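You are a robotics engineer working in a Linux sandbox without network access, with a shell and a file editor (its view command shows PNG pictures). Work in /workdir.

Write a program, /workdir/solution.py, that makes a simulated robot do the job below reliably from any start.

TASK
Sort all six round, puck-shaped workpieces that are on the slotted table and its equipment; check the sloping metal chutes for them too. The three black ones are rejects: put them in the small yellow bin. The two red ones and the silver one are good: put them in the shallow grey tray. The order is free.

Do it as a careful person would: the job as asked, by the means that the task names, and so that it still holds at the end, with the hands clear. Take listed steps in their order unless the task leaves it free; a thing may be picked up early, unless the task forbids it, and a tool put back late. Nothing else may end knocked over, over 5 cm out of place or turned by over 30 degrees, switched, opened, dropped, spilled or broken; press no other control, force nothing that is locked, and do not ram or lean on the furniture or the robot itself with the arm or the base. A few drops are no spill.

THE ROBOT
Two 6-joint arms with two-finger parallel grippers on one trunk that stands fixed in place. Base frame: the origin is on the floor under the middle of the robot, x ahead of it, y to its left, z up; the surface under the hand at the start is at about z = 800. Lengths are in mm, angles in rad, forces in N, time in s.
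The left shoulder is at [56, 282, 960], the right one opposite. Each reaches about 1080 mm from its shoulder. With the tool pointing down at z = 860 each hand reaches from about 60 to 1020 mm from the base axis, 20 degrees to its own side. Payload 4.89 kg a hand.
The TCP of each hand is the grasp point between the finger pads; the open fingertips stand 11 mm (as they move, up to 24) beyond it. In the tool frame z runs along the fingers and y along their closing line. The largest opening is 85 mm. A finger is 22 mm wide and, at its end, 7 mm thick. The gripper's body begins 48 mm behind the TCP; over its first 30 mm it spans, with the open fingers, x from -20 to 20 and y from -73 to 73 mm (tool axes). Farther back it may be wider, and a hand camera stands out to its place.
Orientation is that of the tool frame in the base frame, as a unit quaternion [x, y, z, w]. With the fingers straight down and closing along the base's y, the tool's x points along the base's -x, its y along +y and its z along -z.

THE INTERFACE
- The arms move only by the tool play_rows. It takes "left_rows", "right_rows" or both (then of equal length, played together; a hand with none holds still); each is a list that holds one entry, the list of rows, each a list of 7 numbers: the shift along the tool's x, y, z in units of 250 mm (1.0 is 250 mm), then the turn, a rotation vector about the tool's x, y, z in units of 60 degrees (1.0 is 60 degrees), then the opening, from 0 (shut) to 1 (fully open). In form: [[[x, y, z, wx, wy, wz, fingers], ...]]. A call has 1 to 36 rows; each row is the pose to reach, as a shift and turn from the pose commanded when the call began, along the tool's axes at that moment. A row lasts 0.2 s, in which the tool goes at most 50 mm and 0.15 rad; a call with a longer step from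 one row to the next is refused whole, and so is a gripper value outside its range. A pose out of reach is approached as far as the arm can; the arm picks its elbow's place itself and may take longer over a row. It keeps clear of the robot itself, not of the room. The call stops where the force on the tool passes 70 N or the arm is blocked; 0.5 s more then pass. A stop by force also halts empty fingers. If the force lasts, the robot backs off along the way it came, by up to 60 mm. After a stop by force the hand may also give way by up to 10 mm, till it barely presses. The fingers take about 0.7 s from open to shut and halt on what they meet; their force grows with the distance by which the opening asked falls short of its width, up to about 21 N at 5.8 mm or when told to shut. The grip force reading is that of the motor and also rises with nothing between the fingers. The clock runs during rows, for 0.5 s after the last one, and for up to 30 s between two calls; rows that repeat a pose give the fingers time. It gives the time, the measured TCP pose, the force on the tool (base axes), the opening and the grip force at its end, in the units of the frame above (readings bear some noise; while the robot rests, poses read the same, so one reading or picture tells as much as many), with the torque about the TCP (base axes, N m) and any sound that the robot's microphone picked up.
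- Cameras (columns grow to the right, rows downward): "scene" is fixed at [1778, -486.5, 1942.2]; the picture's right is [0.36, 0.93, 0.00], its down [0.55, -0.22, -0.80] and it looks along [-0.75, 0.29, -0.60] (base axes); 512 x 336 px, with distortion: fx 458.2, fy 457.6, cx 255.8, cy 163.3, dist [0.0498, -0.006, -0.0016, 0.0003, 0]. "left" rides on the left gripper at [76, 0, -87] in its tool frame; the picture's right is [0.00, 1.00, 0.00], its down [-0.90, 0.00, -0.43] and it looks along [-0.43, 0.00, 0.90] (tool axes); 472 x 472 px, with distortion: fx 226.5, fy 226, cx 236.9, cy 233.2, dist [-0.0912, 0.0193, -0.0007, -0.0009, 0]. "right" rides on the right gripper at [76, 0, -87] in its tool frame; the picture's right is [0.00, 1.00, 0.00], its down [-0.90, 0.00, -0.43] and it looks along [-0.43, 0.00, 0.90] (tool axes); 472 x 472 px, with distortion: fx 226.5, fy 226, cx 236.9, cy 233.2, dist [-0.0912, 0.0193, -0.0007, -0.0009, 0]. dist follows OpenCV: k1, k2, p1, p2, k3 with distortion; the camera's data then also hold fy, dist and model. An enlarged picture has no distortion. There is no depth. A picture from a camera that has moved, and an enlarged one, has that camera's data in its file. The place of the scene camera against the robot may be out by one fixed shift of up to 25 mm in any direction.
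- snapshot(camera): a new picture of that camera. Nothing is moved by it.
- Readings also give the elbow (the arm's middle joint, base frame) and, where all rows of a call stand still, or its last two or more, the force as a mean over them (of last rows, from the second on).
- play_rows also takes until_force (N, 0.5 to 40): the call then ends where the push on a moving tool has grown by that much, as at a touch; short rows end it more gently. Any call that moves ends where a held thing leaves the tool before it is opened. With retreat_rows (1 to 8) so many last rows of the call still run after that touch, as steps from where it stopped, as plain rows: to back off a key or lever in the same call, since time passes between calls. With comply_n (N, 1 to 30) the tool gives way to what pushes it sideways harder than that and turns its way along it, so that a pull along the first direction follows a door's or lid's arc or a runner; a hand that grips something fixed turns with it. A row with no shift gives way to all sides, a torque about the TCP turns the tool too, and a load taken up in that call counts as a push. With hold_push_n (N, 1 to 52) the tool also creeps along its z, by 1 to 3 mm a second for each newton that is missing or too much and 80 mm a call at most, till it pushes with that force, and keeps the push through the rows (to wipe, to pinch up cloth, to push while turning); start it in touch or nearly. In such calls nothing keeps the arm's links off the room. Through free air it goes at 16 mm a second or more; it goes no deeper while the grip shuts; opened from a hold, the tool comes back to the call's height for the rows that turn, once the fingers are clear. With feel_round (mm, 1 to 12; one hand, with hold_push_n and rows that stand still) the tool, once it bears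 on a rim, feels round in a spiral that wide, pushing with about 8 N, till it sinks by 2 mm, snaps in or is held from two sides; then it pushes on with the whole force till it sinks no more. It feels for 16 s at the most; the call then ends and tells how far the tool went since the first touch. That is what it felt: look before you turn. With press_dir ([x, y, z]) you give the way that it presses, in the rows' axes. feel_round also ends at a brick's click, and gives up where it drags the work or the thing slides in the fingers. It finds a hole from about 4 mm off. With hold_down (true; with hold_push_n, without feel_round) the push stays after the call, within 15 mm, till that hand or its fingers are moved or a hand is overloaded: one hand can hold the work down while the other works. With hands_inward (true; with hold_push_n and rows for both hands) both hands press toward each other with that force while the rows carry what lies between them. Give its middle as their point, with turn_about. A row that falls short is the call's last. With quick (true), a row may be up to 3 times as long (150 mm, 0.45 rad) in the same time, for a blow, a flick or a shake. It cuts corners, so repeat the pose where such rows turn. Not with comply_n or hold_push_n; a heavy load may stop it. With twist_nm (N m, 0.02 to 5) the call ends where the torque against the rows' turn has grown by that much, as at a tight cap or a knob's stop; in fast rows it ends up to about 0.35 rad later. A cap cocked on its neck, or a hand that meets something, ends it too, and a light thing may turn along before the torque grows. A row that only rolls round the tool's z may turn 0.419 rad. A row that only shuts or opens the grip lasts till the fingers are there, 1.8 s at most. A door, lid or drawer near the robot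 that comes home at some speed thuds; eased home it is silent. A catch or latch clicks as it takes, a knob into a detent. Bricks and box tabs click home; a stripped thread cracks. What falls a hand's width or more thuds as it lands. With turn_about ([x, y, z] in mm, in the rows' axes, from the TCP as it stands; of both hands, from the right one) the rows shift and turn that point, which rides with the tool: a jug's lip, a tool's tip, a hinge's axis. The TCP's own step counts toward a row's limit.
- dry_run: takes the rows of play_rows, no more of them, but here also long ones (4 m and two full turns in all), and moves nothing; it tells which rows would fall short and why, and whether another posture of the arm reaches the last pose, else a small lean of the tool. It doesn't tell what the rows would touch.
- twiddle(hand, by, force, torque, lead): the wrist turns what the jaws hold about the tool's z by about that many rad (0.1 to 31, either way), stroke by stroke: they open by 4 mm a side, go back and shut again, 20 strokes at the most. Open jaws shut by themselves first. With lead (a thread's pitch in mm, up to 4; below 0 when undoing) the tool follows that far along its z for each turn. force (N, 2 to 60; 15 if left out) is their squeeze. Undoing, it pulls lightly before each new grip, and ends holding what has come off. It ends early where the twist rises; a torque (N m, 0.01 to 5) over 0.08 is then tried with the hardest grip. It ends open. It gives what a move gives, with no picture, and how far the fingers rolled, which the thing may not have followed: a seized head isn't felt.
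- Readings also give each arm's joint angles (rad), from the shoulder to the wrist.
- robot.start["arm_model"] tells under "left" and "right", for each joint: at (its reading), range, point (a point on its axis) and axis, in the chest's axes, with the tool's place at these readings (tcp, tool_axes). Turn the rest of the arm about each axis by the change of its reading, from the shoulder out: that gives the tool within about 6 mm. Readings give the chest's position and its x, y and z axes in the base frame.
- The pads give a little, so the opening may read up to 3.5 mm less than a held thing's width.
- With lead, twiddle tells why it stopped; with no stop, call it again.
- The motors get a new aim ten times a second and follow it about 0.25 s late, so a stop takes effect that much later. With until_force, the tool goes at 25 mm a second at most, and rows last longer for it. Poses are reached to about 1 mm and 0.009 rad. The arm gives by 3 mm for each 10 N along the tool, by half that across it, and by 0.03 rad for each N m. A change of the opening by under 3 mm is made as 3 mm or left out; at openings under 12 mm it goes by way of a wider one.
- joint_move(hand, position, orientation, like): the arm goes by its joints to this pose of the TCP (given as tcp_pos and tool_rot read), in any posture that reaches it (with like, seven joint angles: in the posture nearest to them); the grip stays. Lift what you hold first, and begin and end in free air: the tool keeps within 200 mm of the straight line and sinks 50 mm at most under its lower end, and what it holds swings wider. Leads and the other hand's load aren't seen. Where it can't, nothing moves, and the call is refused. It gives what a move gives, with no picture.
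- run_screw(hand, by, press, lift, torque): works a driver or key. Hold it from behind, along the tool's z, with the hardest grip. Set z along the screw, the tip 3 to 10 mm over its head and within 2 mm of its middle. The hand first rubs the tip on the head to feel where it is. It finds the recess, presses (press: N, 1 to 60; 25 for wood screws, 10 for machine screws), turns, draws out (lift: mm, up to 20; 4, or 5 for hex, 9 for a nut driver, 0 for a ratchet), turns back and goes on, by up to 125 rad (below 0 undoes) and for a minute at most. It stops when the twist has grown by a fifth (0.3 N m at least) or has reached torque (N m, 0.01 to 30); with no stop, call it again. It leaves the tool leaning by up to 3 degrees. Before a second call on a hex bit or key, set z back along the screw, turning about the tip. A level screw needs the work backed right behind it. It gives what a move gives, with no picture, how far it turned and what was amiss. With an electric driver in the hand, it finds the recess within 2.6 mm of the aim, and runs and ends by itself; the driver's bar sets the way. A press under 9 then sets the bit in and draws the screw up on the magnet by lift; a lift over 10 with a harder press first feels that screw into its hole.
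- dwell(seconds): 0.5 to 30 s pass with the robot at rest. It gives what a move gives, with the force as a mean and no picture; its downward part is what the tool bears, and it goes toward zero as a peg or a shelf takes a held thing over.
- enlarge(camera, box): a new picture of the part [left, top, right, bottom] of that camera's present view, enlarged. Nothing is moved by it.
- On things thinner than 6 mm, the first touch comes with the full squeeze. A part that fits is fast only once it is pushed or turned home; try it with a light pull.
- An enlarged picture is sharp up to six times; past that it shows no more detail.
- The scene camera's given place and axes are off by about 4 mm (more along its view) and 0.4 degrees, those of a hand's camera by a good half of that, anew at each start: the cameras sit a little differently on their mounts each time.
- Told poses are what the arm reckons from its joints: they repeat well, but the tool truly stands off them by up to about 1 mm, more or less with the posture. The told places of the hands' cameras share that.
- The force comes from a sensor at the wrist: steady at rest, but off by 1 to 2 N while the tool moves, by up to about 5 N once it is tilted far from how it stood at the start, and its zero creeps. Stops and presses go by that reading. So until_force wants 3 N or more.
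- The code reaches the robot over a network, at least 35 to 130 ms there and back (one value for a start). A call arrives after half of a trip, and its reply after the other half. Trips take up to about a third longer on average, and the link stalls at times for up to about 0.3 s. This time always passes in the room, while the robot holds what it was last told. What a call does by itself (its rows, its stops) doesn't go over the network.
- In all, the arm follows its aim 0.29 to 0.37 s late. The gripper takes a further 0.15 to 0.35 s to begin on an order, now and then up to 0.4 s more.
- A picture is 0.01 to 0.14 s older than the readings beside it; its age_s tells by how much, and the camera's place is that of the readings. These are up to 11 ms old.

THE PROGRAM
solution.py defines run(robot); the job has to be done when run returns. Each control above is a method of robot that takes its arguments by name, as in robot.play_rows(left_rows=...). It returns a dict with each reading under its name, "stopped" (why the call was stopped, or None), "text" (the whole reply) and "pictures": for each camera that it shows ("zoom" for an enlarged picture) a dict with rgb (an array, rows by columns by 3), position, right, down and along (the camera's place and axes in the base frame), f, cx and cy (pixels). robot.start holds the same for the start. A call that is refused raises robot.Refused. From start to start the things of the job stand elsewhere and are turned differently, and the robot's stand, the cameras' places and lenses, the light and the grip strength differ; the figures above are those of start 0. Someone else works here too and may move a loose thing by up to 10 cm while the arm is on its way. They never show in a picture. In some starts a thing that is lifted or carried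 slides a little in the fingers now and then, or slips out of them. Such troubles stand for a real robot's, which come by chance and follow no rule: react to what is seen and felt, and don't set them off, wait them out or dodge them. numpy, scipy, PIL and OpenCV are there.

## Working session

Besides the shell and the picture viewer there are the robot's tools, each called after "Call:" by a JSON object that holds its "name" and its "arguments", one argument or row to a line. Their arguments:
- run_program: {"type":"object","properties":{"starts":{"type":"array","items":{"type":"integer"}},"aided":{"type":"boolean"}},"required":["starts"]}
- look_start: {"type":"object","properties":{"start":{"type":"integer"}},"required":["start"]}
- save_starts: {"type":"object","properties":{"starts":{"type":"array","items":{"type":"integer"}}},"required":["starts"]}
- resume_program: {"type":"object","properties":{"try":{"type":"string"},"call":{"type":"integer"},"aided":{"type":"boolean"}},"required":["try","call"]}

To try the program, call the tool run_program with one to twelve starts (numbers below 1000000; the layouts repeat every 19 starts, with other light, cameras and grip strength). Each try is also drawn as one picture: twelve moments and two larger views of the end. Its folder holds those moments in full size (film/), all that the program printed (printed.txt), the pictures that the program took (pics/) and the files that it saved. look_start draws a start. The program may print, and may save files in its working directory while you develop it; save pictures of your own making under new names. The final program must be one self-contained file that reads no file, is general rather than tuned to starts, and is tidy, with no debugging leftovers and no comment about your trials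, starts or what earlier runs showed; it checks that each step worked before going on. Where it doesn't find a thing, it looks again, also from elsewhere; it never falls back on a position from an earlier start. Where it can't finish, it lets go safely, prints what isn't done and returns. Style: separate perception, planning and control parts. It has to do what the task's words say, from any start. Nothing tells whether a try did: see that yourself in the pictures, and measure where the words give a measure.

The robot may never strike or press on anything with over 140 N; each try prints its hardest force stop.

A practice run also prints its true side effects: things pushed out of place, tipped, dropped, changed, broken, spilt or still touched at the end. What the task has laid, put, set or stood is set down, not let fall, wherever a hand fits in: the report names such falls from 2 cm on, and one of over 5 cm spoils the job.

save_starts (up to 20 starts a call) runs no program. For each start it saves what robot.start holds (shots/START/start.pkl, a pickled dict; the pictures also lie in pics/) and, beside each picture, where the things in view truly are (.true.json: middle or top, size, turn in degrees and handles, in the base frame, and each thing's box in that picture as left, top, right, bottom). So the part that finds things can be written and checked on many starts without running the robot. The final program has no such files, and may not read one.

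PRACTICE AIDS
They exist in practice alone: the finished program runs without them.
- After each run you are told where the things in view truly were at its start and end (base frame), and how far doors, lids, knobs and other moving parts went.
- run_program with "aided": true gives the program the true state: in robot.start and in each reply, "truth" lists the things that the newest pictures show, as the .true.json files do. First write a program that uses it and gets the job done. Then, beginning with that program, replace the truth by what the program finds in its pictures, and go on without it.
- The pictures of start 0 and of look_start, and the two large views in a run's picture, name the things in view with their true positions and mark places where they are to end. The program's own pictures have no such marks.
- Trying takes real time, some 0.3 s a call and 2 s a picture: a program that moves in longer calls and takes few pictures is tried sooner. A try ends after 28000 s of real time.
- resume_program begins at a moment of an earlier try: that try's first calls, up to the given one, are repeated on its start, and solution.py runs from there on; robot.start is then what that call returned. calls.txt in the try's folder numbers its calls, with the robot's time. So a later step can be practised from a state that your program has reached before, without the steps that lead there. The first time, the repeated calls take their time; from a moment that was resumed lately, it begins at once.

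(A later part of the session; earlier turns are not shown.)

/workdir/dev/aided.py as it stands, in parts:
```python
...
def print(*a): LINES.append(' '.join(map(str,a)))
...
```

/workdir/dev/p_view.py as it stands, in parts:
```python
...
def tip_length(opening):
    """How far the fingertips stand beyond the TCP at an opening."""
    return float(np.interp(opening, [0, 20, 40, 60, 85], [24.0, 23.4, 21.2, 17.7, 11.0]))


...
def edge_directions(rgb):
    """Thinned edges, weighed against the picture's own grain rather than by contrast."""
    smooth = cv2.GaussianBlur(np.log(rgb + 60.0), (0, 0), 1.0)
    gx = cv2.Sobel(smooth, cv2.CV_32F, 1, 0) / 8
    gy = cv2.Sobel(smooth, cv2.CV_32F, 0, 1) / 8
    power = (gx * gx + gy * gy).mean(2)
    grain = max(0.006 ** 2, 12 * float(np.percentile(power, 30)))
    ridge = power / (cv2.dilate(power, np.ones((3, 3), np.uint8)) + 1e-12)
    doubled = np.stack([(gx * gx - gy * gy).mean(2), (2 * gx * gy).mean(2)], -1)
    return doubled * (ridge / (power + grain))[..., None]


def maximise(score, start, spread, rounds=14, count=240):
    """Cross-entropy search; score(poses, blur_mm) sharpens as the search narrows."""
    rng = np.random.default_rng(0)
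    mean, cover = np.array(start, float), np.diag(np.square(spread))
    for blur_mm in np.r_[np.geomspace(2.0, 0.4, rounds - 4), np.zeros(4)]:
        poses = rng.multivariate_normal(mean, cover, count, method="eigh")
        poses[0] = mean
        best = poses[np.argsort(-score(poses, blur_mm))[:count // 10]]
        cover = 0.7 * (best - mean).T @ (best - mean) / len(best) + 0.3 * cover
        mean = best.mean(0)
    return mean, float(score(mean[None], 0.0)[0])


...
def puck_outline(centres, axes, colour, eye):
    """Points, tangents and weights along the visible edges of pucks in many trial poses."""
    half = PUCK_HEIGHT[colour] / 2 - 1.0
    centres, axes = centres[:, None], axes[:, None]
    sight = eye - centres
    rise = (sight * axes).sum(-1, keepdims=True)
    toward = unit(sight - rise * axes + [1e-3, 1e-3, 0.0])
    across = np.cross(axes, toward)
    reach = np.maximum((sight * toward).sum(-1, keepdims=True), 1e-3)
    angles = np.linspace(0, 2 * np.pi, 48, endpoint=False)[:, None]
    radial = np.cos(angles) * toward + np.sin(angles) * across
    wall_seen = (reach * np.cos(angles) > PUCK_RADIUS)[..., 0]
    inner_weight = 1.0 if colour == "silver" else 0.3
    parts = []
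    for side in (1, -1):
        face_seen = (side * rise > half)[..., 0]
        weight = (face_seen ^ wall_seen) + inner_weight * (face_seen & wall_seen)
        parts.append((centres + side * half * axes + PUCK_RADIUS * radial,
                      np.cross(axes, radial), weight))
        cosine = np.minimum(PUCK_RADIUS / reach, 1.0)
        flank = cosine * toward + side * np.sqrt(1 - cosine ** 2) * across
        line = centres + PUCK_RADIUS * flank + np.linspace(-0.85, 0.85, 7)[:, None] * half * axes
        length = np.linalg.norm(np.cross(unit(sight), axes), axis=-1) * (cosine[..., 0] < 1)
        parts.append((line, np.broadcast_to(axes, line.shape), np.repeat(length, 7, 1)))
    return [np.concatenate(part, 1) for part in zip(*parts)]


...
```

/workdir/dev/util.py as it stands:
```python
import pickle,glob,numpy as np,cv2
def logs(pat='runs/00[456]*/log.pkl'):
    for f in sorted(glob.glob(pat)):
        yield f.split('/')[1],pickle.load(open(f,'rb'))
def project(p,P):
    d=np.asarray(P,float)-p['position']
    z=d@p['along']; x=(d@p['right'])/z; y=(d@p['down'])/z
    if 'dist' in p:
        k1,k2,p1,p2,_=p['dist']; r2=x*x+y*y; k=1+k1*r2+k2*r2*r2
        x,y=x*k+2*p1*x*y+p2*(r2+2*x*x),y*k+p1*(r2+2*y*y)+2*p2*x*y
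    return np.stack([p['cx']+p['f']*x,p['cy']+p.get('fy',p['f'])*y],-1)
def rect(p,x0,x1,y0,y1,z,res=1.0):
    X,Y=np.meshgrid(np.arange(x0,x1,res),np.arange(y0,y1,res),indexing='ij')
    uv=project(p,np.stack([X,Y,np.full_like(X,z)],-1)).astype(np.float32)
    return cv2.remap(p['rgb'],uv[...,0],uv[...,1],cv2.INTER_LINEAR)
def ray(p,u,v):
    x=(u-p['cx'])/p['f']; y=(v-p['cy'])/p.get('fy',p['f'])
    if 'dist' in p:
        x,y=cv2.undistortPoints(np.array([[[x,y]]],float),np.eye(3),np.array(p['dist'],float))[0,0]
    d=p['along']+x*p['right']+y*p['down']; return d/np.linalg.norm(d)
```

```bash
cd /workdir; cat > dev/part1.py <<'E'
"""Sorts six workpieces: black ones into the yellow bin, red and silver ones into the grey tray.

Lengths are in mm and angles in rad, in the robot's base frame.
"""
import heapq
from dataclasses import dataclass, field, replace

import cv2
import numpy as np
from scipy import ndimage
from scipy.spatial.transform import Rotation

# ======================================================================================
# The things of the job, and the hand
# ======================================================================================

UP = np.array([0.0, 0.0, 1.0])
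TABLE_Z = 800.0
WORK_AREA = np.array([[170.0, -450.0], [1010.0, 750.0]])

PUCK_RADIUS = 20.0
PUCK_HEIGHT = {"black": 22.0, "red": 25.0, "silver": 25.0}
PUCK_COUNT = {"black": 3, "red": 2, "silver": 1}
SLOPING = 0.25                  # a puck that tilts less than this counts as upright
LYING = 0.7                     # and one that tilts more than this as lying on its side

FULL_OPENING = 85.0
FINGER_WIDTH = 22.0
FINGER_THICKNESS = 12.0


def unit(vectors):
    return vectors / np.maximum(np.linalg.norm(vectors, axis=-1, keepdims=True), 1e-9)


def heading(angles):
    return np.stack([np.cos(angles), np.sin(angles)], -1)


def half_turn(angles):
    """Angles of undirected lines, brought between -pi/2 and pi/2."""
    return (angles + np.pi / 2) % np.pi - np.pi / 2


def at_height(points, z):
    points = np.asarray(points, float)[..., :2]
    return np.concatenate([points, np.full(points.shape[:-1] + (1,), float(z))], -1)


def lattice(*ticks):
    return np.stack(np.meshgrid(*ticks, indexing="ij"), -1).astype(float)


def cross_axes(axis):
    first = unit(np.cross(axis, [0.6, 0.48, 0.64]))
    return np.array([first, np.cross(axis, first)])


def rings(axis, radii, count=16):
    """Points on circles round the origin, square to an axis."""
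    circle = heading(np.linspace(0, 2 * np.pi, count, endpoint=False)) @ cross_axes(axis)
    return np.concatenate([radius * circle for radius in radii])


def tip_length(opening):
    """How far the fingertips stand beyond the TCP at an opening."""
    return float(np.interp(opening, [0, 20, 40, 60, 85], [24.0, 23.4, 21.2, 17.7, 11.0]))


@dataclass(eq=False)
class Puck:
    colour: str
    centre: np.ndarray
    axis: np.ndarray
    score: float = 0.0
    failures: int = 0
    barred_yaws: list = field(default_factory=list)

    @property
    def height(self):
        return PUCK_HEIGHT[self.colour]

    @property
    def top(self):
        return self.centre + self.axis * self.height / 2

    @property
    def tilt(self):
        return float(np.arccos(min(1.0, abs(self.axis[2]))))

    @property
    def foot_z(self):
        return (self.centre[2] - self.height / 2 * np.cos(self.tilt)
                - PUCK_RADIUS * np.sin(self.tilt))

    def distance(self, points):
        """How far points are from the puck, seen from above."""
        reach = PUCK_RADIUS + (3.0 if self.tilt > SLOPING else 0.0)
        return np.linalg.norm(np.asarray(points)[..., :2] - self.centre[:2], axis=-1) - reach


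@dataclass(eq=False)
class Container:
    name: str
    colours: tuple              # of the pucks that belong in it
    yellow: bool
    half_size: tuple
    rim_z: float
    floor_z: float
    berths: tuple               # the best order of filling: place along and across, finger line
    pose: np.ndarray = None     # x, y and yaw, once it has been found

    @property
    def axes(self):
        return heading(self.pose[2] + np.array([0.0, np.pi / 2]))

    def to_local(self, points):
        return (np.asarray(points)[..., :2] - self.pose[:2]) @ self.axes.T

    def to_base(self, local):
        return self.pose[:2] + np.asarray(local) @ self.axes

    def inset(self, points):
        """How far points are inside the outline; negative outside."""
        return (self.half_size - np.abs(self.to_local(points))).min(-1)

    def holds(self, puck):
        return (self.pose is not None and self.inset(puck.centre) > 10
                and puck.foot_z < self.floor_z + 12)


CONTAINERS = (
    Container("yellow bin", ("black",), True, (60.0, 55.0), TABLE_Z + 40, TABLE_Z + 4,
              ((-14, -24, 0.0), (-14, 24, 0.0), (28, 0, np.pi / 2))),
    Container("grey tray", ("red", "silver"), False, (110.0, 80.0), TABLE_Z + 22, TABLE_Z + 3,
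              ((-64, 0, 0.0), (0, 0, 0.0), (64, 0, 0.0))),
)


# ======================================================================================
# Perception: cameras and edges
# ======================================================================================

class Lens:
    """The camera model that comes with a picture."""

    def __init__(self, picture):
        self.eye = np.array(picture["position"], float)
        self.axes = unit(np.array([picture["right"], picture["down"], picture["along"]], float))
        self.focal = np.array([picture["f"], picture.get("fy", picture["f"])])
        self.middle = np.array([picture["cx"], picture["cy"]])
        self.distortion = list(picture.get("dist", [0.0] * 5))

    def project(self, points):
        local = (np.asarray(points, float) - self.eye) @ self.axes.T
        depth = np.maximum(local[..., 2], 1.0)
        x, y = local[..., 0] / depth, local[..., 1] / depth
        k1, k2, p1, p2, k3 = self.distortion
        r2 = np.minimum(x * x + y * y, 4.0)
        gain = 1 + r2 * (k1 + r2 * (k2 + r2 * k3))
        bent = np.stack([x * gain + 2 * p1 * x * y + p2 * (r2 + 2 * x * x),
                         y * gain + p1 * (r2 + 2 * y * y) + 2 * p2 * x * y], -1)
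        return np.clip(self.middle + self.focal * bent, -2e4, 2e4)

    def pixels_per_mm(self, point):
        return self.focal[0] / max((np.asarray(point) - self.eye) @ self.axes[2], 20.0)


class View(Lens):
    """A picture, the brightness of the table in it, and a mask of what the hand leaves in sight."""

    def __init__(self, picture, white=1.0, hand_parts=()):
        super().__init__(picture)
        self.rgb = np.asarray(picture["rgb"], np.float32)
        self.white = white
        self.clear = np.ones(self.rgb.shape[:2], np.float32)
        for corners in hand_parts:
            outline = cv2.convexHull(np.round(self.project(corners)).astype(np.int32))
            cv2.fillConvexPoly(self.clear, outline, 0.0)
        self._edge_fields = {0: edge_directions(self.rgb) * self.clear[..., None]}

    def sees(self, points):
        return sample(self.clear, self.project(points)) > 0.99

    def colours(self, points):
        """Colours where the points appear, with the table's brightness as 1."""
        return sample(self.rgb, self.project(points)) / self.white

    def edge_field(self, near, blur_mm):
        """Edge directions as doubled-angle vectors, blurred by so much at the given point."""
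        blur = round(2 * blur_mm * self.pixels_per_mm(near)) / 2
        if blur not in self._edge_fields:
            self._edge_fields[blur] = cv2.GaussianBlur(self._edge_fields[0], (0, 0), blur)
        return self._edge_fields[blur]

    def edginess(self, points, blur_mm=0.0):
        """How much of an edge, of any direction, there is where the points appear."""
        edges = self.edge_field(points.reshape(-1, 3).mean(0), blur_mm)
        return np.linalg.norm(sample(edges, self.project(points)), axis=-1)

    def edge_support(self, points, tangents, blur_mm=0.0):
        """How well edges run along the tangents where the points appear, from -1 to 1."""
        pixels = self.project(points)
        along = unit(self.project(points + tangents) - pixels)
        edges = sample(self.edge_field(points.reshape(-1, 3).mean(0), blur_mm), pixels)
        return (edges[..., 0] * (along[..., 1] ** 2 - along[..., 0] ** 2)
                - edges[..., 1] * 2 * along[..., 0] * along[..., 1])


def sample(image, pixels):
    """Values of an image at any array of pixels; zero outside it."""
    flat = pixels.reshape(-1, 2).astype(np.float32)
    padded = np.pad(flat, ((0, -len(flat) % 256), (0, 0))).reshape(-1, 256, 2)
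    values = cv2.remap(image, padded, None, cv2.INTER_LINEAR).reshape((-1,) + image.shape[2:])
    return values[:len(flat)].reshape(pixels.shape[:-1] + image.shape[2:])


def edge_directions(rgb):
    """Thinned edges, weighed against the picture's own grain rather than by contrast."""
    smooth = cv2.GaussianBlur(np.log(rgb + 60.0), (0, 0), 1.0)
    gx = cv2.Sobel(smooth, cv2.CV_32F, 1, 0) / 8
    gy = cv2.Sobel(smooth, cv2.CV_32F, 0, 1) / 8
    power = (gx * gx + gy * gy).mean(2)
    grain = max(0.006 ** 2, 12 * float(np.percentile(power, 30)))
    ridge = power / (cv2.dilate(power, np.ones((3, 3), np.uint8)) + 1e-12)
    doubled = np.stack([(gx * gx - gy * gy).mean(2), (2 * gx * gy).mean(2)], -1)
    return doubled * (ridge / (power + grain))[..., None]


def ramp(values, low, high):
    return np.clip((values - low) / (high - low), 0.0, 1.0)


def redness(colours):
    return ramp((colours[..., 0] - colours[..., 1:].max(-1)) / (colours.sum(-1) + 0.15), 0.12, 0.28)


def yellowness(colours):
    return ramp((colours[..., :2].min(-1) - colours[..., 2]) / (colours.sum(-1) + 0.15), 0.12, 0.22)


def darkness(colours):
    return ramp(colours.max(-1), 0.48, 0.28)


def maximise(score, start, spread, rounds=14, count=240):
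    """Cross-entropy search; score(poses, blur_mm) sharpens as the search narrows."""
    rng = np.random.default_rng(0)
    mean, cover = np.array(start, float), np.diag(np.square(spread))
    for blur_mm in np.r_[np.geomspace(2.0, 0.4, rounds - 4), np.zeros(4)]:
        poses = rng.multivariate_normal(mean, cover, count, method="eigh")
        poses[0] = mean
        best = poses[np.argsort(-score(poses, blur_mm))[:count // 10]]
        cover = 0.7 * (best - mean).T @ (best - mean) / len(best) + 0.3 * cover
        mean = best.mean(0)
    return mean, float(score(mean[None], 0.0)[0])


def best_peaks(score, grid, usable, count):
    """The best local maxima of score(points) over the usable points of a lattice."""
    if not usable.any():
        return []
    values = np.full(usable.shape, -np.inf)
    batches = np.array_split(grid[usable], usable.sum() // 2000 + 1)
    values[usable] = np.concatenate([score(batch) for batch in batches])
    peaks = usable & (values == ndimage.maximum_filter(values, 5))
    return grid[peaks][np.argsort(-values[peaks])[:count]]


def hand_parts(position, rotation, opening, holding):
    """Corners of boxes round the parts of the hand that its own camera sees."""
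    tip, gap = tip_length(opening), opening / 2
    boxes = [lattice([-22, 22], [-75, 75], [-70, -44])]
    for side in (1, -1):
        boxes.append(lattice([-13, 13], [side * (gap - 2), side * (gap + 14)], [tip - 42, tip + 2]))
        boxes.append(lattice([-20, 20], [side * (gap - 14), side * (gap + 30)], [-50, tip - 38]))
    if holding:
        boxes.append(lattice([-23, 23], [-21, 21], [0, tip + 15]))
    return [position + box.reshape(-1, 3) @ rotation.T for box in boxes]


def mount_error(view, position, rotation, opening):
    """By how much the camera's told place is off, in tool axes, judged by the finger pads."""
    tip, points, tangents = tip_length(opening), [], []
    for side in (1, -1):
        for x, y in ((-11.0, opening / 2), (11.0, opening / 2 + 1.2)):
            points += [[x, side * y, z] for z in np.linspace(tip - 32, tip - 4, 10)]
            tangents += [[0.0, 0.0, 1.0]] * 10
        points += [[x, side * opening / 2, tip] for x in np.linspace(-8, 8, 10)]
        tangents += [[1.0, 0.0, 0.0]] * 10

    def support(shifts, blur_mm):
        pads = position + (np.array(points) + shifts[:, None]) @ rotation.T
        return view.edge_support(pads, np.array(tangents) @ rotation.T, blur_mm).mean(1)

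    shift, score = maximise(support, np.zeros(3), [2.5, 2.0, 3.5])
    bevel = np.array([0.6, 0.0, -1.0])
    return shift - bevel if score > 0.35 else np.zeros(3)


E
cat > dev/part2.py <<'E'
# ======================================================================================
# Perception: pucks
# ======================================================================================

def puck_outline(centres, axes, colour, eye, count):
    """Points, tangents and weights along the visible edges of pucks in many trial poses."""
    half = PUCK_HEIGHT[colour] / 2 - 1.0
    centres, axes = centres[:, None], axes[:, None]
    sight = eye - centres
    rise = (sight * axes).sum(-1, keepdims=True)
    toward = unit(sight - rise * axes + [1e-3, 1e-3, 0.0])
    across = np.cross(axes, toward)
    reach = np.maximum((sight * toward).sum(-1, keepdims=True), 1e-3)
    angles = np.linspace(0, 2 * np.pi, count, endpoint=False)[:, None]
    radial = np.cos(angles) * toward + np.sin(angles) * across
    tangent = np.cos(angles) * across - np.sin(angles) * toward
    wall_seen = (reach * np.cos(angles) > PUCK_RADIUS)[..., 0]
    inner_weight = 1.0 if colour == "silver" else 0.3
    cosine = np.minimum(PUCK_RADIUS / reach, 1.0)
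    wall_length = np.linalg.norm(np.cross(unit(sight), axes), axis=-1) * (cosine[..., 0] < 1)
    levels = np.linspace(-0.85, 0.85, count // 6)[:, None]
    parts = []
    for side in (1, -1):
        face_seen = (side * rise > half)[..., 0]
        weight = (face_seen ^ wall_seen) + inner_weight * (face_seen & wall_seen)
        parts.append((centres + side * half * axes + PUCK_RADIUS * radial, tangent, weight))
        flank = cosine * toward + side * np.sqrt(1 - cosine ** 2) * across
        line = centres + PUCK_RADIUS * flank + levels * half * axes
        parts.append((line, np.broadcast_to(axes, line.shape), wall_length.repeat(len(levels), 1)))
    return [np.concatenate(part, 1) for part in zip(*parts)]


def outline_score(views, centres, axes, colour, blur_mm=0.0, count=48):
    """How well the pictures' edges bear out pucks in many trial poses."""
    total = 0.0
    for view in views:
        points, tangents, weights = puck_outline(centres, axes, colour, view.eye, count)
        total += (view.edge_support(points, tangents, blur_mm) * weights).sum(1) / weights.sum(1)
    return total / len(views)


def surface_score(views, centres):
    """Rewards a plain face, and a red or black one that stands out from its surroundings."""
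    face = centres[:, None] + rings(UP, [9, 14], 10) + 11 * UP
    around = centres[:, None] + rings(UP, [33])
    total = 0.0
    for view in views:
        inside, outside = view.colours(face), view.colours(around)
        contrast = [tint(inside).mean(1) - tint(outside).mean(1) for tint in (redness, darkness)]
        total += 0.3 * np.maximum(np.maximum(*contrast), 0) - 0.7 * view.edginess(face).mean(1)
    return total / len(views)


def fit_puck(views, guess, shift, rise, lean, **effort):
    """Fits a puck's outline to the views; shift, rise and lean are the doubts about the guess."""
    sight = unit(np.mean([view.eye for view in views], 0) - guess.centre)
    moves = np.array([[1.0, 0.0, 0.0], [0.0, 1.0, 0.0], sight / max(sight[2], 0.3)])
    leans = cross_axes(guess.axis)

    def placed(poses):
        return guess.centre + poses[:, :3] @ moves, unit(guess.axis + poses[:, 3:] @ leans)

    def support(poses, blur_mm):
        return outline_score(views, *placed(poses), guess.colour, blur_mm)

    pose, score = maximise(support, np.zeros(5), [shift, shift, rise, lean, lean], **effort)
    (centre,), (axis,) = placed(pose[None])
    return replace(guess, centre=centre, axis=axis if axis[2] >= 0 else -axis, score=score)


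def puck_colour(views, puck):
    """Silver mirrors its surroundings and may look dark, but its central dimple always glints."""
    face = puck.top + rings(puck.axis, [8, 11, 14])
    dimple = puck.top + rings(puck.axis, [1, 2, 3, 4, 5, 6, 7], 24)
    if np.mean([redness(view.colours(face)) for view in views]) > 0.5:
        return "red"
    glint = max(np.percentile(view.colours(dimple).max(-1), 97) for view in views)
    return "silver" if glint > 0.57 else "black"


def puck_leads(views, area, heights, count):
    """Rough fits at the places in an area that look most like a puck, the best first."""
    def likeness(centres):
        axes = np.broadcast_to(UP, centres.shape)
        return outline_score(views, centres, axes, "silver", 2.0, 24) + surface_score(views, centres)

    grid = lattice(*(np.arange(low, high, 4.0) for low, high in np.transpose(area)), heights)
    usable = np.all([view.sees(grid + 11 * UP + [dx, dy, 0]) for view in views
                     for dx, dy in ((-14, 0), (14, 0), (0, -14), (0, 14))], 0)
    leads = []
    for centre in best_peaks(likeness, grid, usable, count):
        lead = Puck("silver", centre, UP)
        lead.colour = puck_colour(views, lead)
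        lead = fit_puck(views, lead, 2.5, 5.0, 0.0, rounds=9, count=60)
        lead.score += surface_score(views, lead.centre[None])[0]
        leads.append(lead)
    return sorted(leads, key=lambda lead: -lead.score)


E
cat > dev/t8.py <<'E'
from util import *
exec(open('dev/part1.py').read()+open('dev/part2.py').read())
import time,sys
def V(e,W,off=np.zeros(3)):
    pic=dict(e['pic']); pic['position']=np.array(pic['position'])-e['R']@off
    return View(pic,W,hand_parts(e['p'],e['R'],e['w'],30<e['w']<44))
if __name__=='__main__':
  T={};F={}
  for name,log in logs():
    W={e['side']:np.median(e['pic']['rgb'][40:230].max(-1)) for e in (log[0],log[3])}
    for i in (1,2,4,5,7):
        e=log[i]; v=V(e,W[e['side']]); t0=time.time()
        f=puck_leads([v],WORK_AREA,[820.0],10)
        dt=time.time()-t0
        used=set()
        for t in [t for t in e['truth'] if 'workpiece' in t['name']]:
            c=np.array(t['centre']); key=t['name'][:3]+('' if c[2]<820 else f"_chute{t['tilt']}")
            if not v.sees(c+rings(UP,[20])+11*UP).all(): 
                used|={k for k,q in enumerate(f) if np.linalg.norm(v.project(q.centre)-v.project(c))/v.pixels_per_mm(c)<25}; continue
            d=[np.linalg.norm(v.project(q.centre)-v.project(c))/v.pixels_per_mm(c) for q in f]; k=int(np.argmin(d))
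            if d[k]<12: used.add(k); T.setdefault(key,[]).append(f"{f[k].score:.2f}"+('' if f[k].colour[:3]==key[:3] else f[k].colour[0]))
            else: T.setdefault(key,[]).append('-')
        for k,q in enumerate(f):
            if k not in used: F.setdefault(q.colour,[]).append((round(q.score,2),name[9:],i,*q.centre[:2].round().astype(int).tolist()))
  for k in T: print(k,' '.join(sorted(T[k])))
  for k in F: print('false',k,len(F[k]),[(float(a[0]),)+a[1:] for a in sorted(F[k],reverse=True)[:10]],np.percentile([a[0] for a in F[k]],[50,75,90]))
  print(dt)
E
python3 dev/t8.py
```

```text
bla 0.45 0.64 0.72 0.72 0.77 0.82 0.84 0.87 0.87 0.87 0.89 0.89 0.92 0.92 0.93 0.95 0.96 0.96 0.96 0.97 0.98 0.98 0.98 0.99
red 0.93 0.94 0.95 0.95 0.95 0.97 0.97 0.99 0.99 0.99 0.99 1.00 1.00 1.00 1.00 1.01 1.01 1.01 1.01 1.01 1.02 1.02 1.02 1.02 1.03 1.03 1.03 1.03 1.04 1.04 1.04 1.05 1.05 1.05 1.05 1.06 1.07 1.07 1.07 1.08 1.08 1.10 1.11
sil 0.34 0.37 0.42 0.42 0.42 0.43 0.43 0.45 0.46 0.47 0.48 0.49 0.50 0.51 0.51 0.51 0.51 0.54 0.54 0.58 0.60 0.61
bla_chute0 0.50 0.55 0.55 0.55 0.55 0.60 0.62 0.64 0.65 0.65 0.69
bla_chute30 0.34 0.38 0.44 0.45 0.48 0.53 0.54 0.54 0.56 0.57 0.64
false red 13 [(0.47, '0', 1, 414, -9), (0.46, '11', 5, 320, 167), (0.39, '13', 1, 314, 38), (0.36, '11', 4, 410, -344), (0.35, '13', 4, 406, -297), (0.35, '1', 4, 410, -352), (0.34, '17', 5, 384, 135), (0.3, '3', 4, 448, -290), (0.3, '21', 4, 408, -347), (0.29, '5', 4, 406, -344)] [0.34  0.36  0.446]
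false silver 362 [(0.36, '5', 7, 653, -143), (0.36, '1', 7, 654, -145), (0.35, '0', 7, 725, -222), (0.34, '12', 7, 654, -193), (0.34, '0', 2, 333, 493), (0.33, '4', 7, 654, -100), (0.33, '21', 7, 652, -144), (0.33, '13', 7, 653, -97), (0.33, '12', 7, 727, -116), (0.32, '5', 7, 714, -138)] [0.21  0.24  0.279]
false black 62 [(1.02, '0', 5, 228, 208), (0.53, '3', 5, 356, 229), (0.43, '12', 7, 934, -181), (0.42, '11', 4, 504, -370), (0.41, '11', 1, 514, 191), (0.37, '12', 4, 502, -423), (0.37, '11', 7, 983, -127), (0.36, '21', 7, 652, -208), (0.36, '13', 4, 486, -294), (0.35, '5', 7, 974, -133)] [0.29  0.34  0.369]
1.055710792541504
```

```bash
cd /workdir; python3 - <<'E'
s=open('dev/part2.py').read()
s=s.replace('''    """Rewards a plain face, and a red or black one that stands out from its surroundings."""
    face = centres[:, None] + rings(UP, [9, 14], 10) + 11 * UP
''','''    """Rewards a plain face round a dimple, and a red or black one that stands out."""
    face = centres[:, None] + rings(UP, [9, 14], 10) + 11 * UP
    dimple = centres[:, None] + rings(UP, [2, 4], 5) + 11 * UP
''')
s=s.replace('''        total += 0.3 * np.maximum(np.maximum(*contrast), 0) - 0.7 * view.edginess(face).mean(1)
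''','''        total += 0.3 * np.maximum(np.maximum(*contrast), 0)
        total += np.minimum(view.edginess(dimple).mean(1), 0.25) * 0.6
        total -= 0.8 * view.edginess(face).mean(1)
''')
open('dev/part2.py','w').write(s)
E
python3 dev/t8.py | cut -c1-330
cat > dev/part3.py <<'E'
# ======================================================================================
# Perception: containers and the open table
# ======================================================================================

def posed(poses, local, z):
    """Points given in a container's axes, for many trial poses of it."""
    along, across = heading(poses[:, 2:]), heading(poses[:, 2:] + np.pi / 2)
    return at_height(poses[:, None, :2] + local[:, :1] * along + local[:, 1:] * across, z)


def rim_support(view, container, poses, blur_mm=0.0, count=24):
    """Edge support along the outer and inner rim for many trial poses, and what is in sight."""
    run = np.linspace(-0.85, 0.85, count)
    outline = np.concatenate([np.c_[run, np.full(count, side)] for side in (1, -1)])
    outline = np.r_[outline, outline[:, ::-1]]
    local = outline * (container.half_size - np.resize([0.0, 2.5], len(outline))[:, None])
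    points = posed(poses, local, container.rim_z)
    tangents = posed(poses, local + np.repeat(np.eye(2), 2 * count, 0), container.rim_z) - points
    return view.edge_support(points, tangents, blur_mm), view.sees(points)


def floor_score(view, container, poses):
    """How far the inside has the container's colour and none of the table's slots."""
    local = lattice([-0.7, -0.35, 0.0, 0.35, 0.7], np.linspace(-0.7, 0.7, 7)).reshape(-1, 2)
    points = posed(poses, local * container.half_size, container.floor_z + 10)
    yellow = yellowness(view.colours(points))
    tint = yellow if container.yellow else 1 - yellow
    return (view.sees(points) * (tint - 3 * view.edginess(points, 3.0))).mean(1)


def fit_container(view, container, pose):
    """The pose near a rough one that fits the rim best, and the support for what is in sight."""
    def support(poses, blur_mm):
        return rim_support(view, container, poses, 1.5 * blur_mm)[0].mean(1)

    pose, _ = maximise(support, pose, [3.5, 3.5, 0.05], rounds=12, count=160)
    edges, seen = rim_support(view, container, pose[None])
    return pose, float(edges.sum() / max(seen.sum(), seen.size / 4))


def find_container(view, container):
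    """The pose of a container that is mostly in view, or None."""
    def likeness(poses, blur_mm=4.0):
        edges, _ = rim_support(view, container, poses, blur_mm, 8)
        return edges.mean(1) + 0.3 * floor_score(view, container, poses)

    ticks = [np.arange(low, high, 10.0) for low, high in WORK_AREA.T]
    grid = lattice(*ticks, np.radians(np.arange(-90, 90, 9)))
    middles = at_height(grid[:, :, :1], container.floor_z)
    usable = np.broadcast_to(view.sees(middles), grid.shape[:-1])
    poses = [fit_container(view, container, rough + [0.0, 0.0, turn])[0]
             for rough in best_peaks(likeness, grid, usable, 3) for turn in (0.0, np.pi / 2)]
    if not poses:
        return None
    poses = np.array(poses)
    rims = rim_support(view, container, poses)[0].mean(1)
    floors = floor_score(view, container, poses)
    best = np.argmax(rims + 0.3 * floors)
    return poses[best], rims[best], floors[best]


class TableMap:
    """Where the bare slotted table has been seen, as against equipment and what is unknown."""

    STEP = 2.0

    def __init__(self):
        ticks = [np.arange(low, high, self.STEP) for low, high in WORK_AREA.T]
        self.points = at_height(lattice(*ticks), TABLE_Z)
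        self.bare = np.zeros(self.points.shape[:2], np.uint8)
        self._room = np.zeros(self.bare.shape)

    def add(self, view):
        value = view.colours(self.points).max(-1) * view.sees(self.points)
        strips = (value > 0.45) & (value > 0.72 * cv2.dilate(value, self._square(18)))
        strips = cv2.morphologyEx(strips.astype(np.uint8), cv2.MORPH_OPEN, self._square(26))
        self.bare |= cv2.morphologyEx(strips, cv2.MORPH_CLOSE, self._square(26))
        wide = cv2.morphologyEx(self.bare, cv2.MORPH_OPEN, self._square(62))
        wide = np.pad(wide[1:-1, 1:-1], 1)
        distance = ndimage.distance_transform_edt
        self._room = self.STEP * (distance(wide) - distance(1 - wide))

    def room(self, points):
        """How far points are inside the bare table; negative outside it."""
        cells = np.round((np.asarray(points)[..., :2] - WORK_AREA[0]) / self.STEP).astype(int)
        cells = np.clip(cells, 0, np.array(self.bare.shape) - 1)
        return self._room[cells[..., 0], cells[..., 1]]

    def _square(self, size):
        return np.ones((int(size / self.STEP),) * 2, np.uint8)


E
cat > dev/t9.py <<'E'
from t8 import *
exec(open('dev/part3.py').read())
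ims=[];R={}
for name,log in logs():
    W={e['side']:np.median(e['pic']['rgb'][40:230].max(-1)) for e in (log[0],log[3])}
    off={}
    for e in (log[0],log[3]): off[e['side']]=mount_error(View(e['pic']),e['p'],e['R'],e['w'])
    M=TableMap()
    for i in (0,3,6): M.add(V(log[i],W[log[i]['side']],off[log[i]['side']]))
    im=np.clip(128+M._room*1.5,0,255).astype(np.uint8); im=np.dstack([im]*3); im[M._room>0,2]=60; im[(M.bare>0)&(M._room<=0)]=(0,0,200)
    ims.append(cv2.resize(im,None,fx=.6,fy=.6))
    for i,e in enumerate(log):
        if e['tag'] not in ('survey','chutes','placed','above'): continue
        v=V(e,W[e['side']],off[e['side']])
        for C in CONTAINERS:
            t=[t for t in e['truth'] if t['name'].startswith(C.name.split()[0]) and 'tray' in t['name']]
            tp=np.array([*t[0].get('centre',t[0].get('top'))[:2],np.radians(t[0]['yaw'])]) if t else None
            if e['tag']=='above':
                if C.yellow!=(e['side']=='right'): continue
                p,s=fit_container(v,C,tp+[2,-2,0.02]); R.setdefault((C.name,'above'),[]).append((np.linalg.norm((p-tp)[:2]),abs(np.degrees(p[2]-tp[2])),s,0))
                rng=np.random.default_rng(i); a=rng.uniform(0,6.3)
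                p,s=fit_container(v,C,tp+[*(rng.uniform(20,100)*heading(a)),0]); R.setdefault((C.name,'above moved'),[]).append((0,0,s,0))
                continue
            if e['tag']=='placed' and i%3: continue
            t0=time.time(); p,s,fl=find_container(v,C); dt=time.time()-t0
            ok=tp is not None and np.linalg.norm((p-tp)[:2])<15
            vis=tp is not None and rim_support(v,C,tp[None])[1].mean()>0.7
            R.setdefault((C.name,e['tag'] if ok else 'false',bool(vis)),[]).append((np.linalg.norm((p-tp)[:2]) if ok else 0,abs(np.degrees(half_turn(p[2]-tp[2]))) if ok else 0,s,fl))
for k in sorted(R,key=str):
    a=np.array(R[k]); print(k,len(a),'err',np.percentile(a[:,0],[50,100]).round(1),'yaw',np.percentile(a[:,1],[50,100]).round(1),'rim',np.percentile(a[:,2],[0,10,50,90,100]).round(2),'floor',np.percentile(a[:,3],[0,50,100]).round(2))
print(dt)
ims.append(np.zeros_like(ims[0]))
cv2.imwrite('dev/v1.png',np.vstack([np.hstack(ims[i:i+4]) for i in (0,4,8)]))
E
python3 dev/t9.py
```

```text
bla 0.44 0.48 0.74 0.80 0.89 0.95 0.97 0.97 1.00 1.00 1.02 1.03 1.05 1.05 1.05 1.06 1.06 1.08 1.10 1.10 1.12 1.12 1.13 1.13
red 1.00 1.03 1.04 1.04 1.04 1.04 1.05 1.05 1.07 1.08 1.08 1.08 1.08 1.08 1.08 1.09 1.09 1.10 1.10 1.10 1.11 1.11 1.12 1.12 1.12 1.12 1.13 1.14 1.14 1.15 1.15 1.15 1.16 1.16 1.16 1.17 1.17 1.18 1.18 1.19 1.19 1.21 1.25
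sil 0.45 0.49 0.52 0.53 0.55 0.56 0.56 0.57 0.57 0.58 0.58 0.58 0.59 0.63 0.63 0.64 0.65 0.66 0.69 0.69 0.73 0.76
bla_chute0 0.54 0.54 0.60 0.64 0.66 0.69 0.71 0.74 0.75 0.76 0.77
bla_chute30 0.36 0.46 0.48 0.54 0.54 0.59 0.63 0.65 0.66 0.70 0.71
false red 22 [(1.18, '13', 1, 386, 106), (1.03, '17', 1, 518, -11), (0.6, '0', 1, 414, -9), (0.58, '5', 5, 329, 234), (0.58, '11', 5, 320, 167), (0.52, '13', 1, 314, 38), (0.49, '1', 1, 347, -11), (0.49, '0', 1, 239, 33), (0.48, '11', 4, 410, -344), (0.47, '13', 4, 406, -297)] [0.445  0.5125 0.598 ]
false silver 282 [(0.84, '3', 5, 301, 139), (0.75, '0', 5, 294, 224), (0.51, '1', 7, 654, -145), (0.5, '5', 7, 653, -143), (0.49, '12', 7, 654, -193), (0.48, '4', 7, 654, -100), (0.48, '21', 7, 652, -144), (0.47, '13', 7, 653, -97), (0.46, '5', 7, 714, -138), (0.44, '17', 7, 699, -95)] [0.24 0.29 0.34]
false black 133 [(1.17, '0', 5, 228, 208), (1.13, '7', 5, 502, 288), (1.07, '13', 5, 438, 255), (1.0, '5', 1, 471, 39), (0.96, '17', 5, 475, 122), (0.87, '11', 5, 471, 295), (0.81, '1', 1, 300, 85), (0.64, '3', 5, 356, 229), (0.58, '12', 1, 441, 0), (0.55, '11', 4, 504, -370)] [0.29  0.36  0.488]
0.6725513935089111
('grey tray', 'above moved') 32 err [0. 0.] yaw [0. 0.] rim [0.   0.08 0.29 0.62 0.7 ] floor [0. 0. 0.]
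('grey tray', 'above') 32 err [ 2.7 10.2] yaw [0.2 0.9] rim [0.48 0.57 0.67 0.77 0.79] floor [0. 0. 0.]
('grey tray', 'false', False) 29 err [0. 0.] yaw [0. 0.] rim [0.16 0.25 0.34 0.42 0.43] floor [0.32 0.8  0.96]
('grey tray', 'placed', True) 10 err [1.8 3.6] yaw [0.3 0.8] rim [0.54 0.55 0.67 0.74 0.74] floor [0.4  0.58 0.72]
('grey tray', 'survey', False) 2 err [5.3 5.9] yaw [0.2 0.2] rim [0.39 0.4  0.42 0.43 0.44] floor [0.56 0.57 0.57]
('grey tray', 'survey', True) 11 err [2.  4.8] yaw [0.2 1.4] rim [0.54 0.54 0.59 0.66 0.68] floor [0.52 0.8  0.83]
('yellow bin', 'above moved') 32 err [0. 0.] yaw [0. 0.] rim [0.   0.04 0.22 0.62 0.78] floor [0. 0. 0.]
('yellow bin', 'above') 32 err [ 1.2 11.7] yaw [0.5 3.2] rim [0.53 0.58 0.65 0.74 0.78] floor [0. 0. 0.]
('yellow bin', 'false', False) 26 err [0. 0.] yaw [0. 0.] rim [0.29 0.32 0.36 0.42 0.44] floor [-0.5  -0.26  0.24]
('yellow bin', 'placed', True) 9 err [1.4 3. ] yaw [0.3 0.8] rim [0.65 0.66 0.71 0.76 0.81] floor [-0.16  0.05  0.35]
('yellow bin', 'survey', False) 2 err [1.7 3.2] yaw [0.9 1.2] rim [0.35 0.35 0.36 0.37 0.37] floor [0.21 0.33 0.45]
('yellow bin', 'survey', True) 15 err [ 3.8 10.9] yaw [0.5 1.3] rim [0.4  0.55 0.59 0.64 0.69] floor [-0.15  0.13  0.51]
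2.0744755268096924
```

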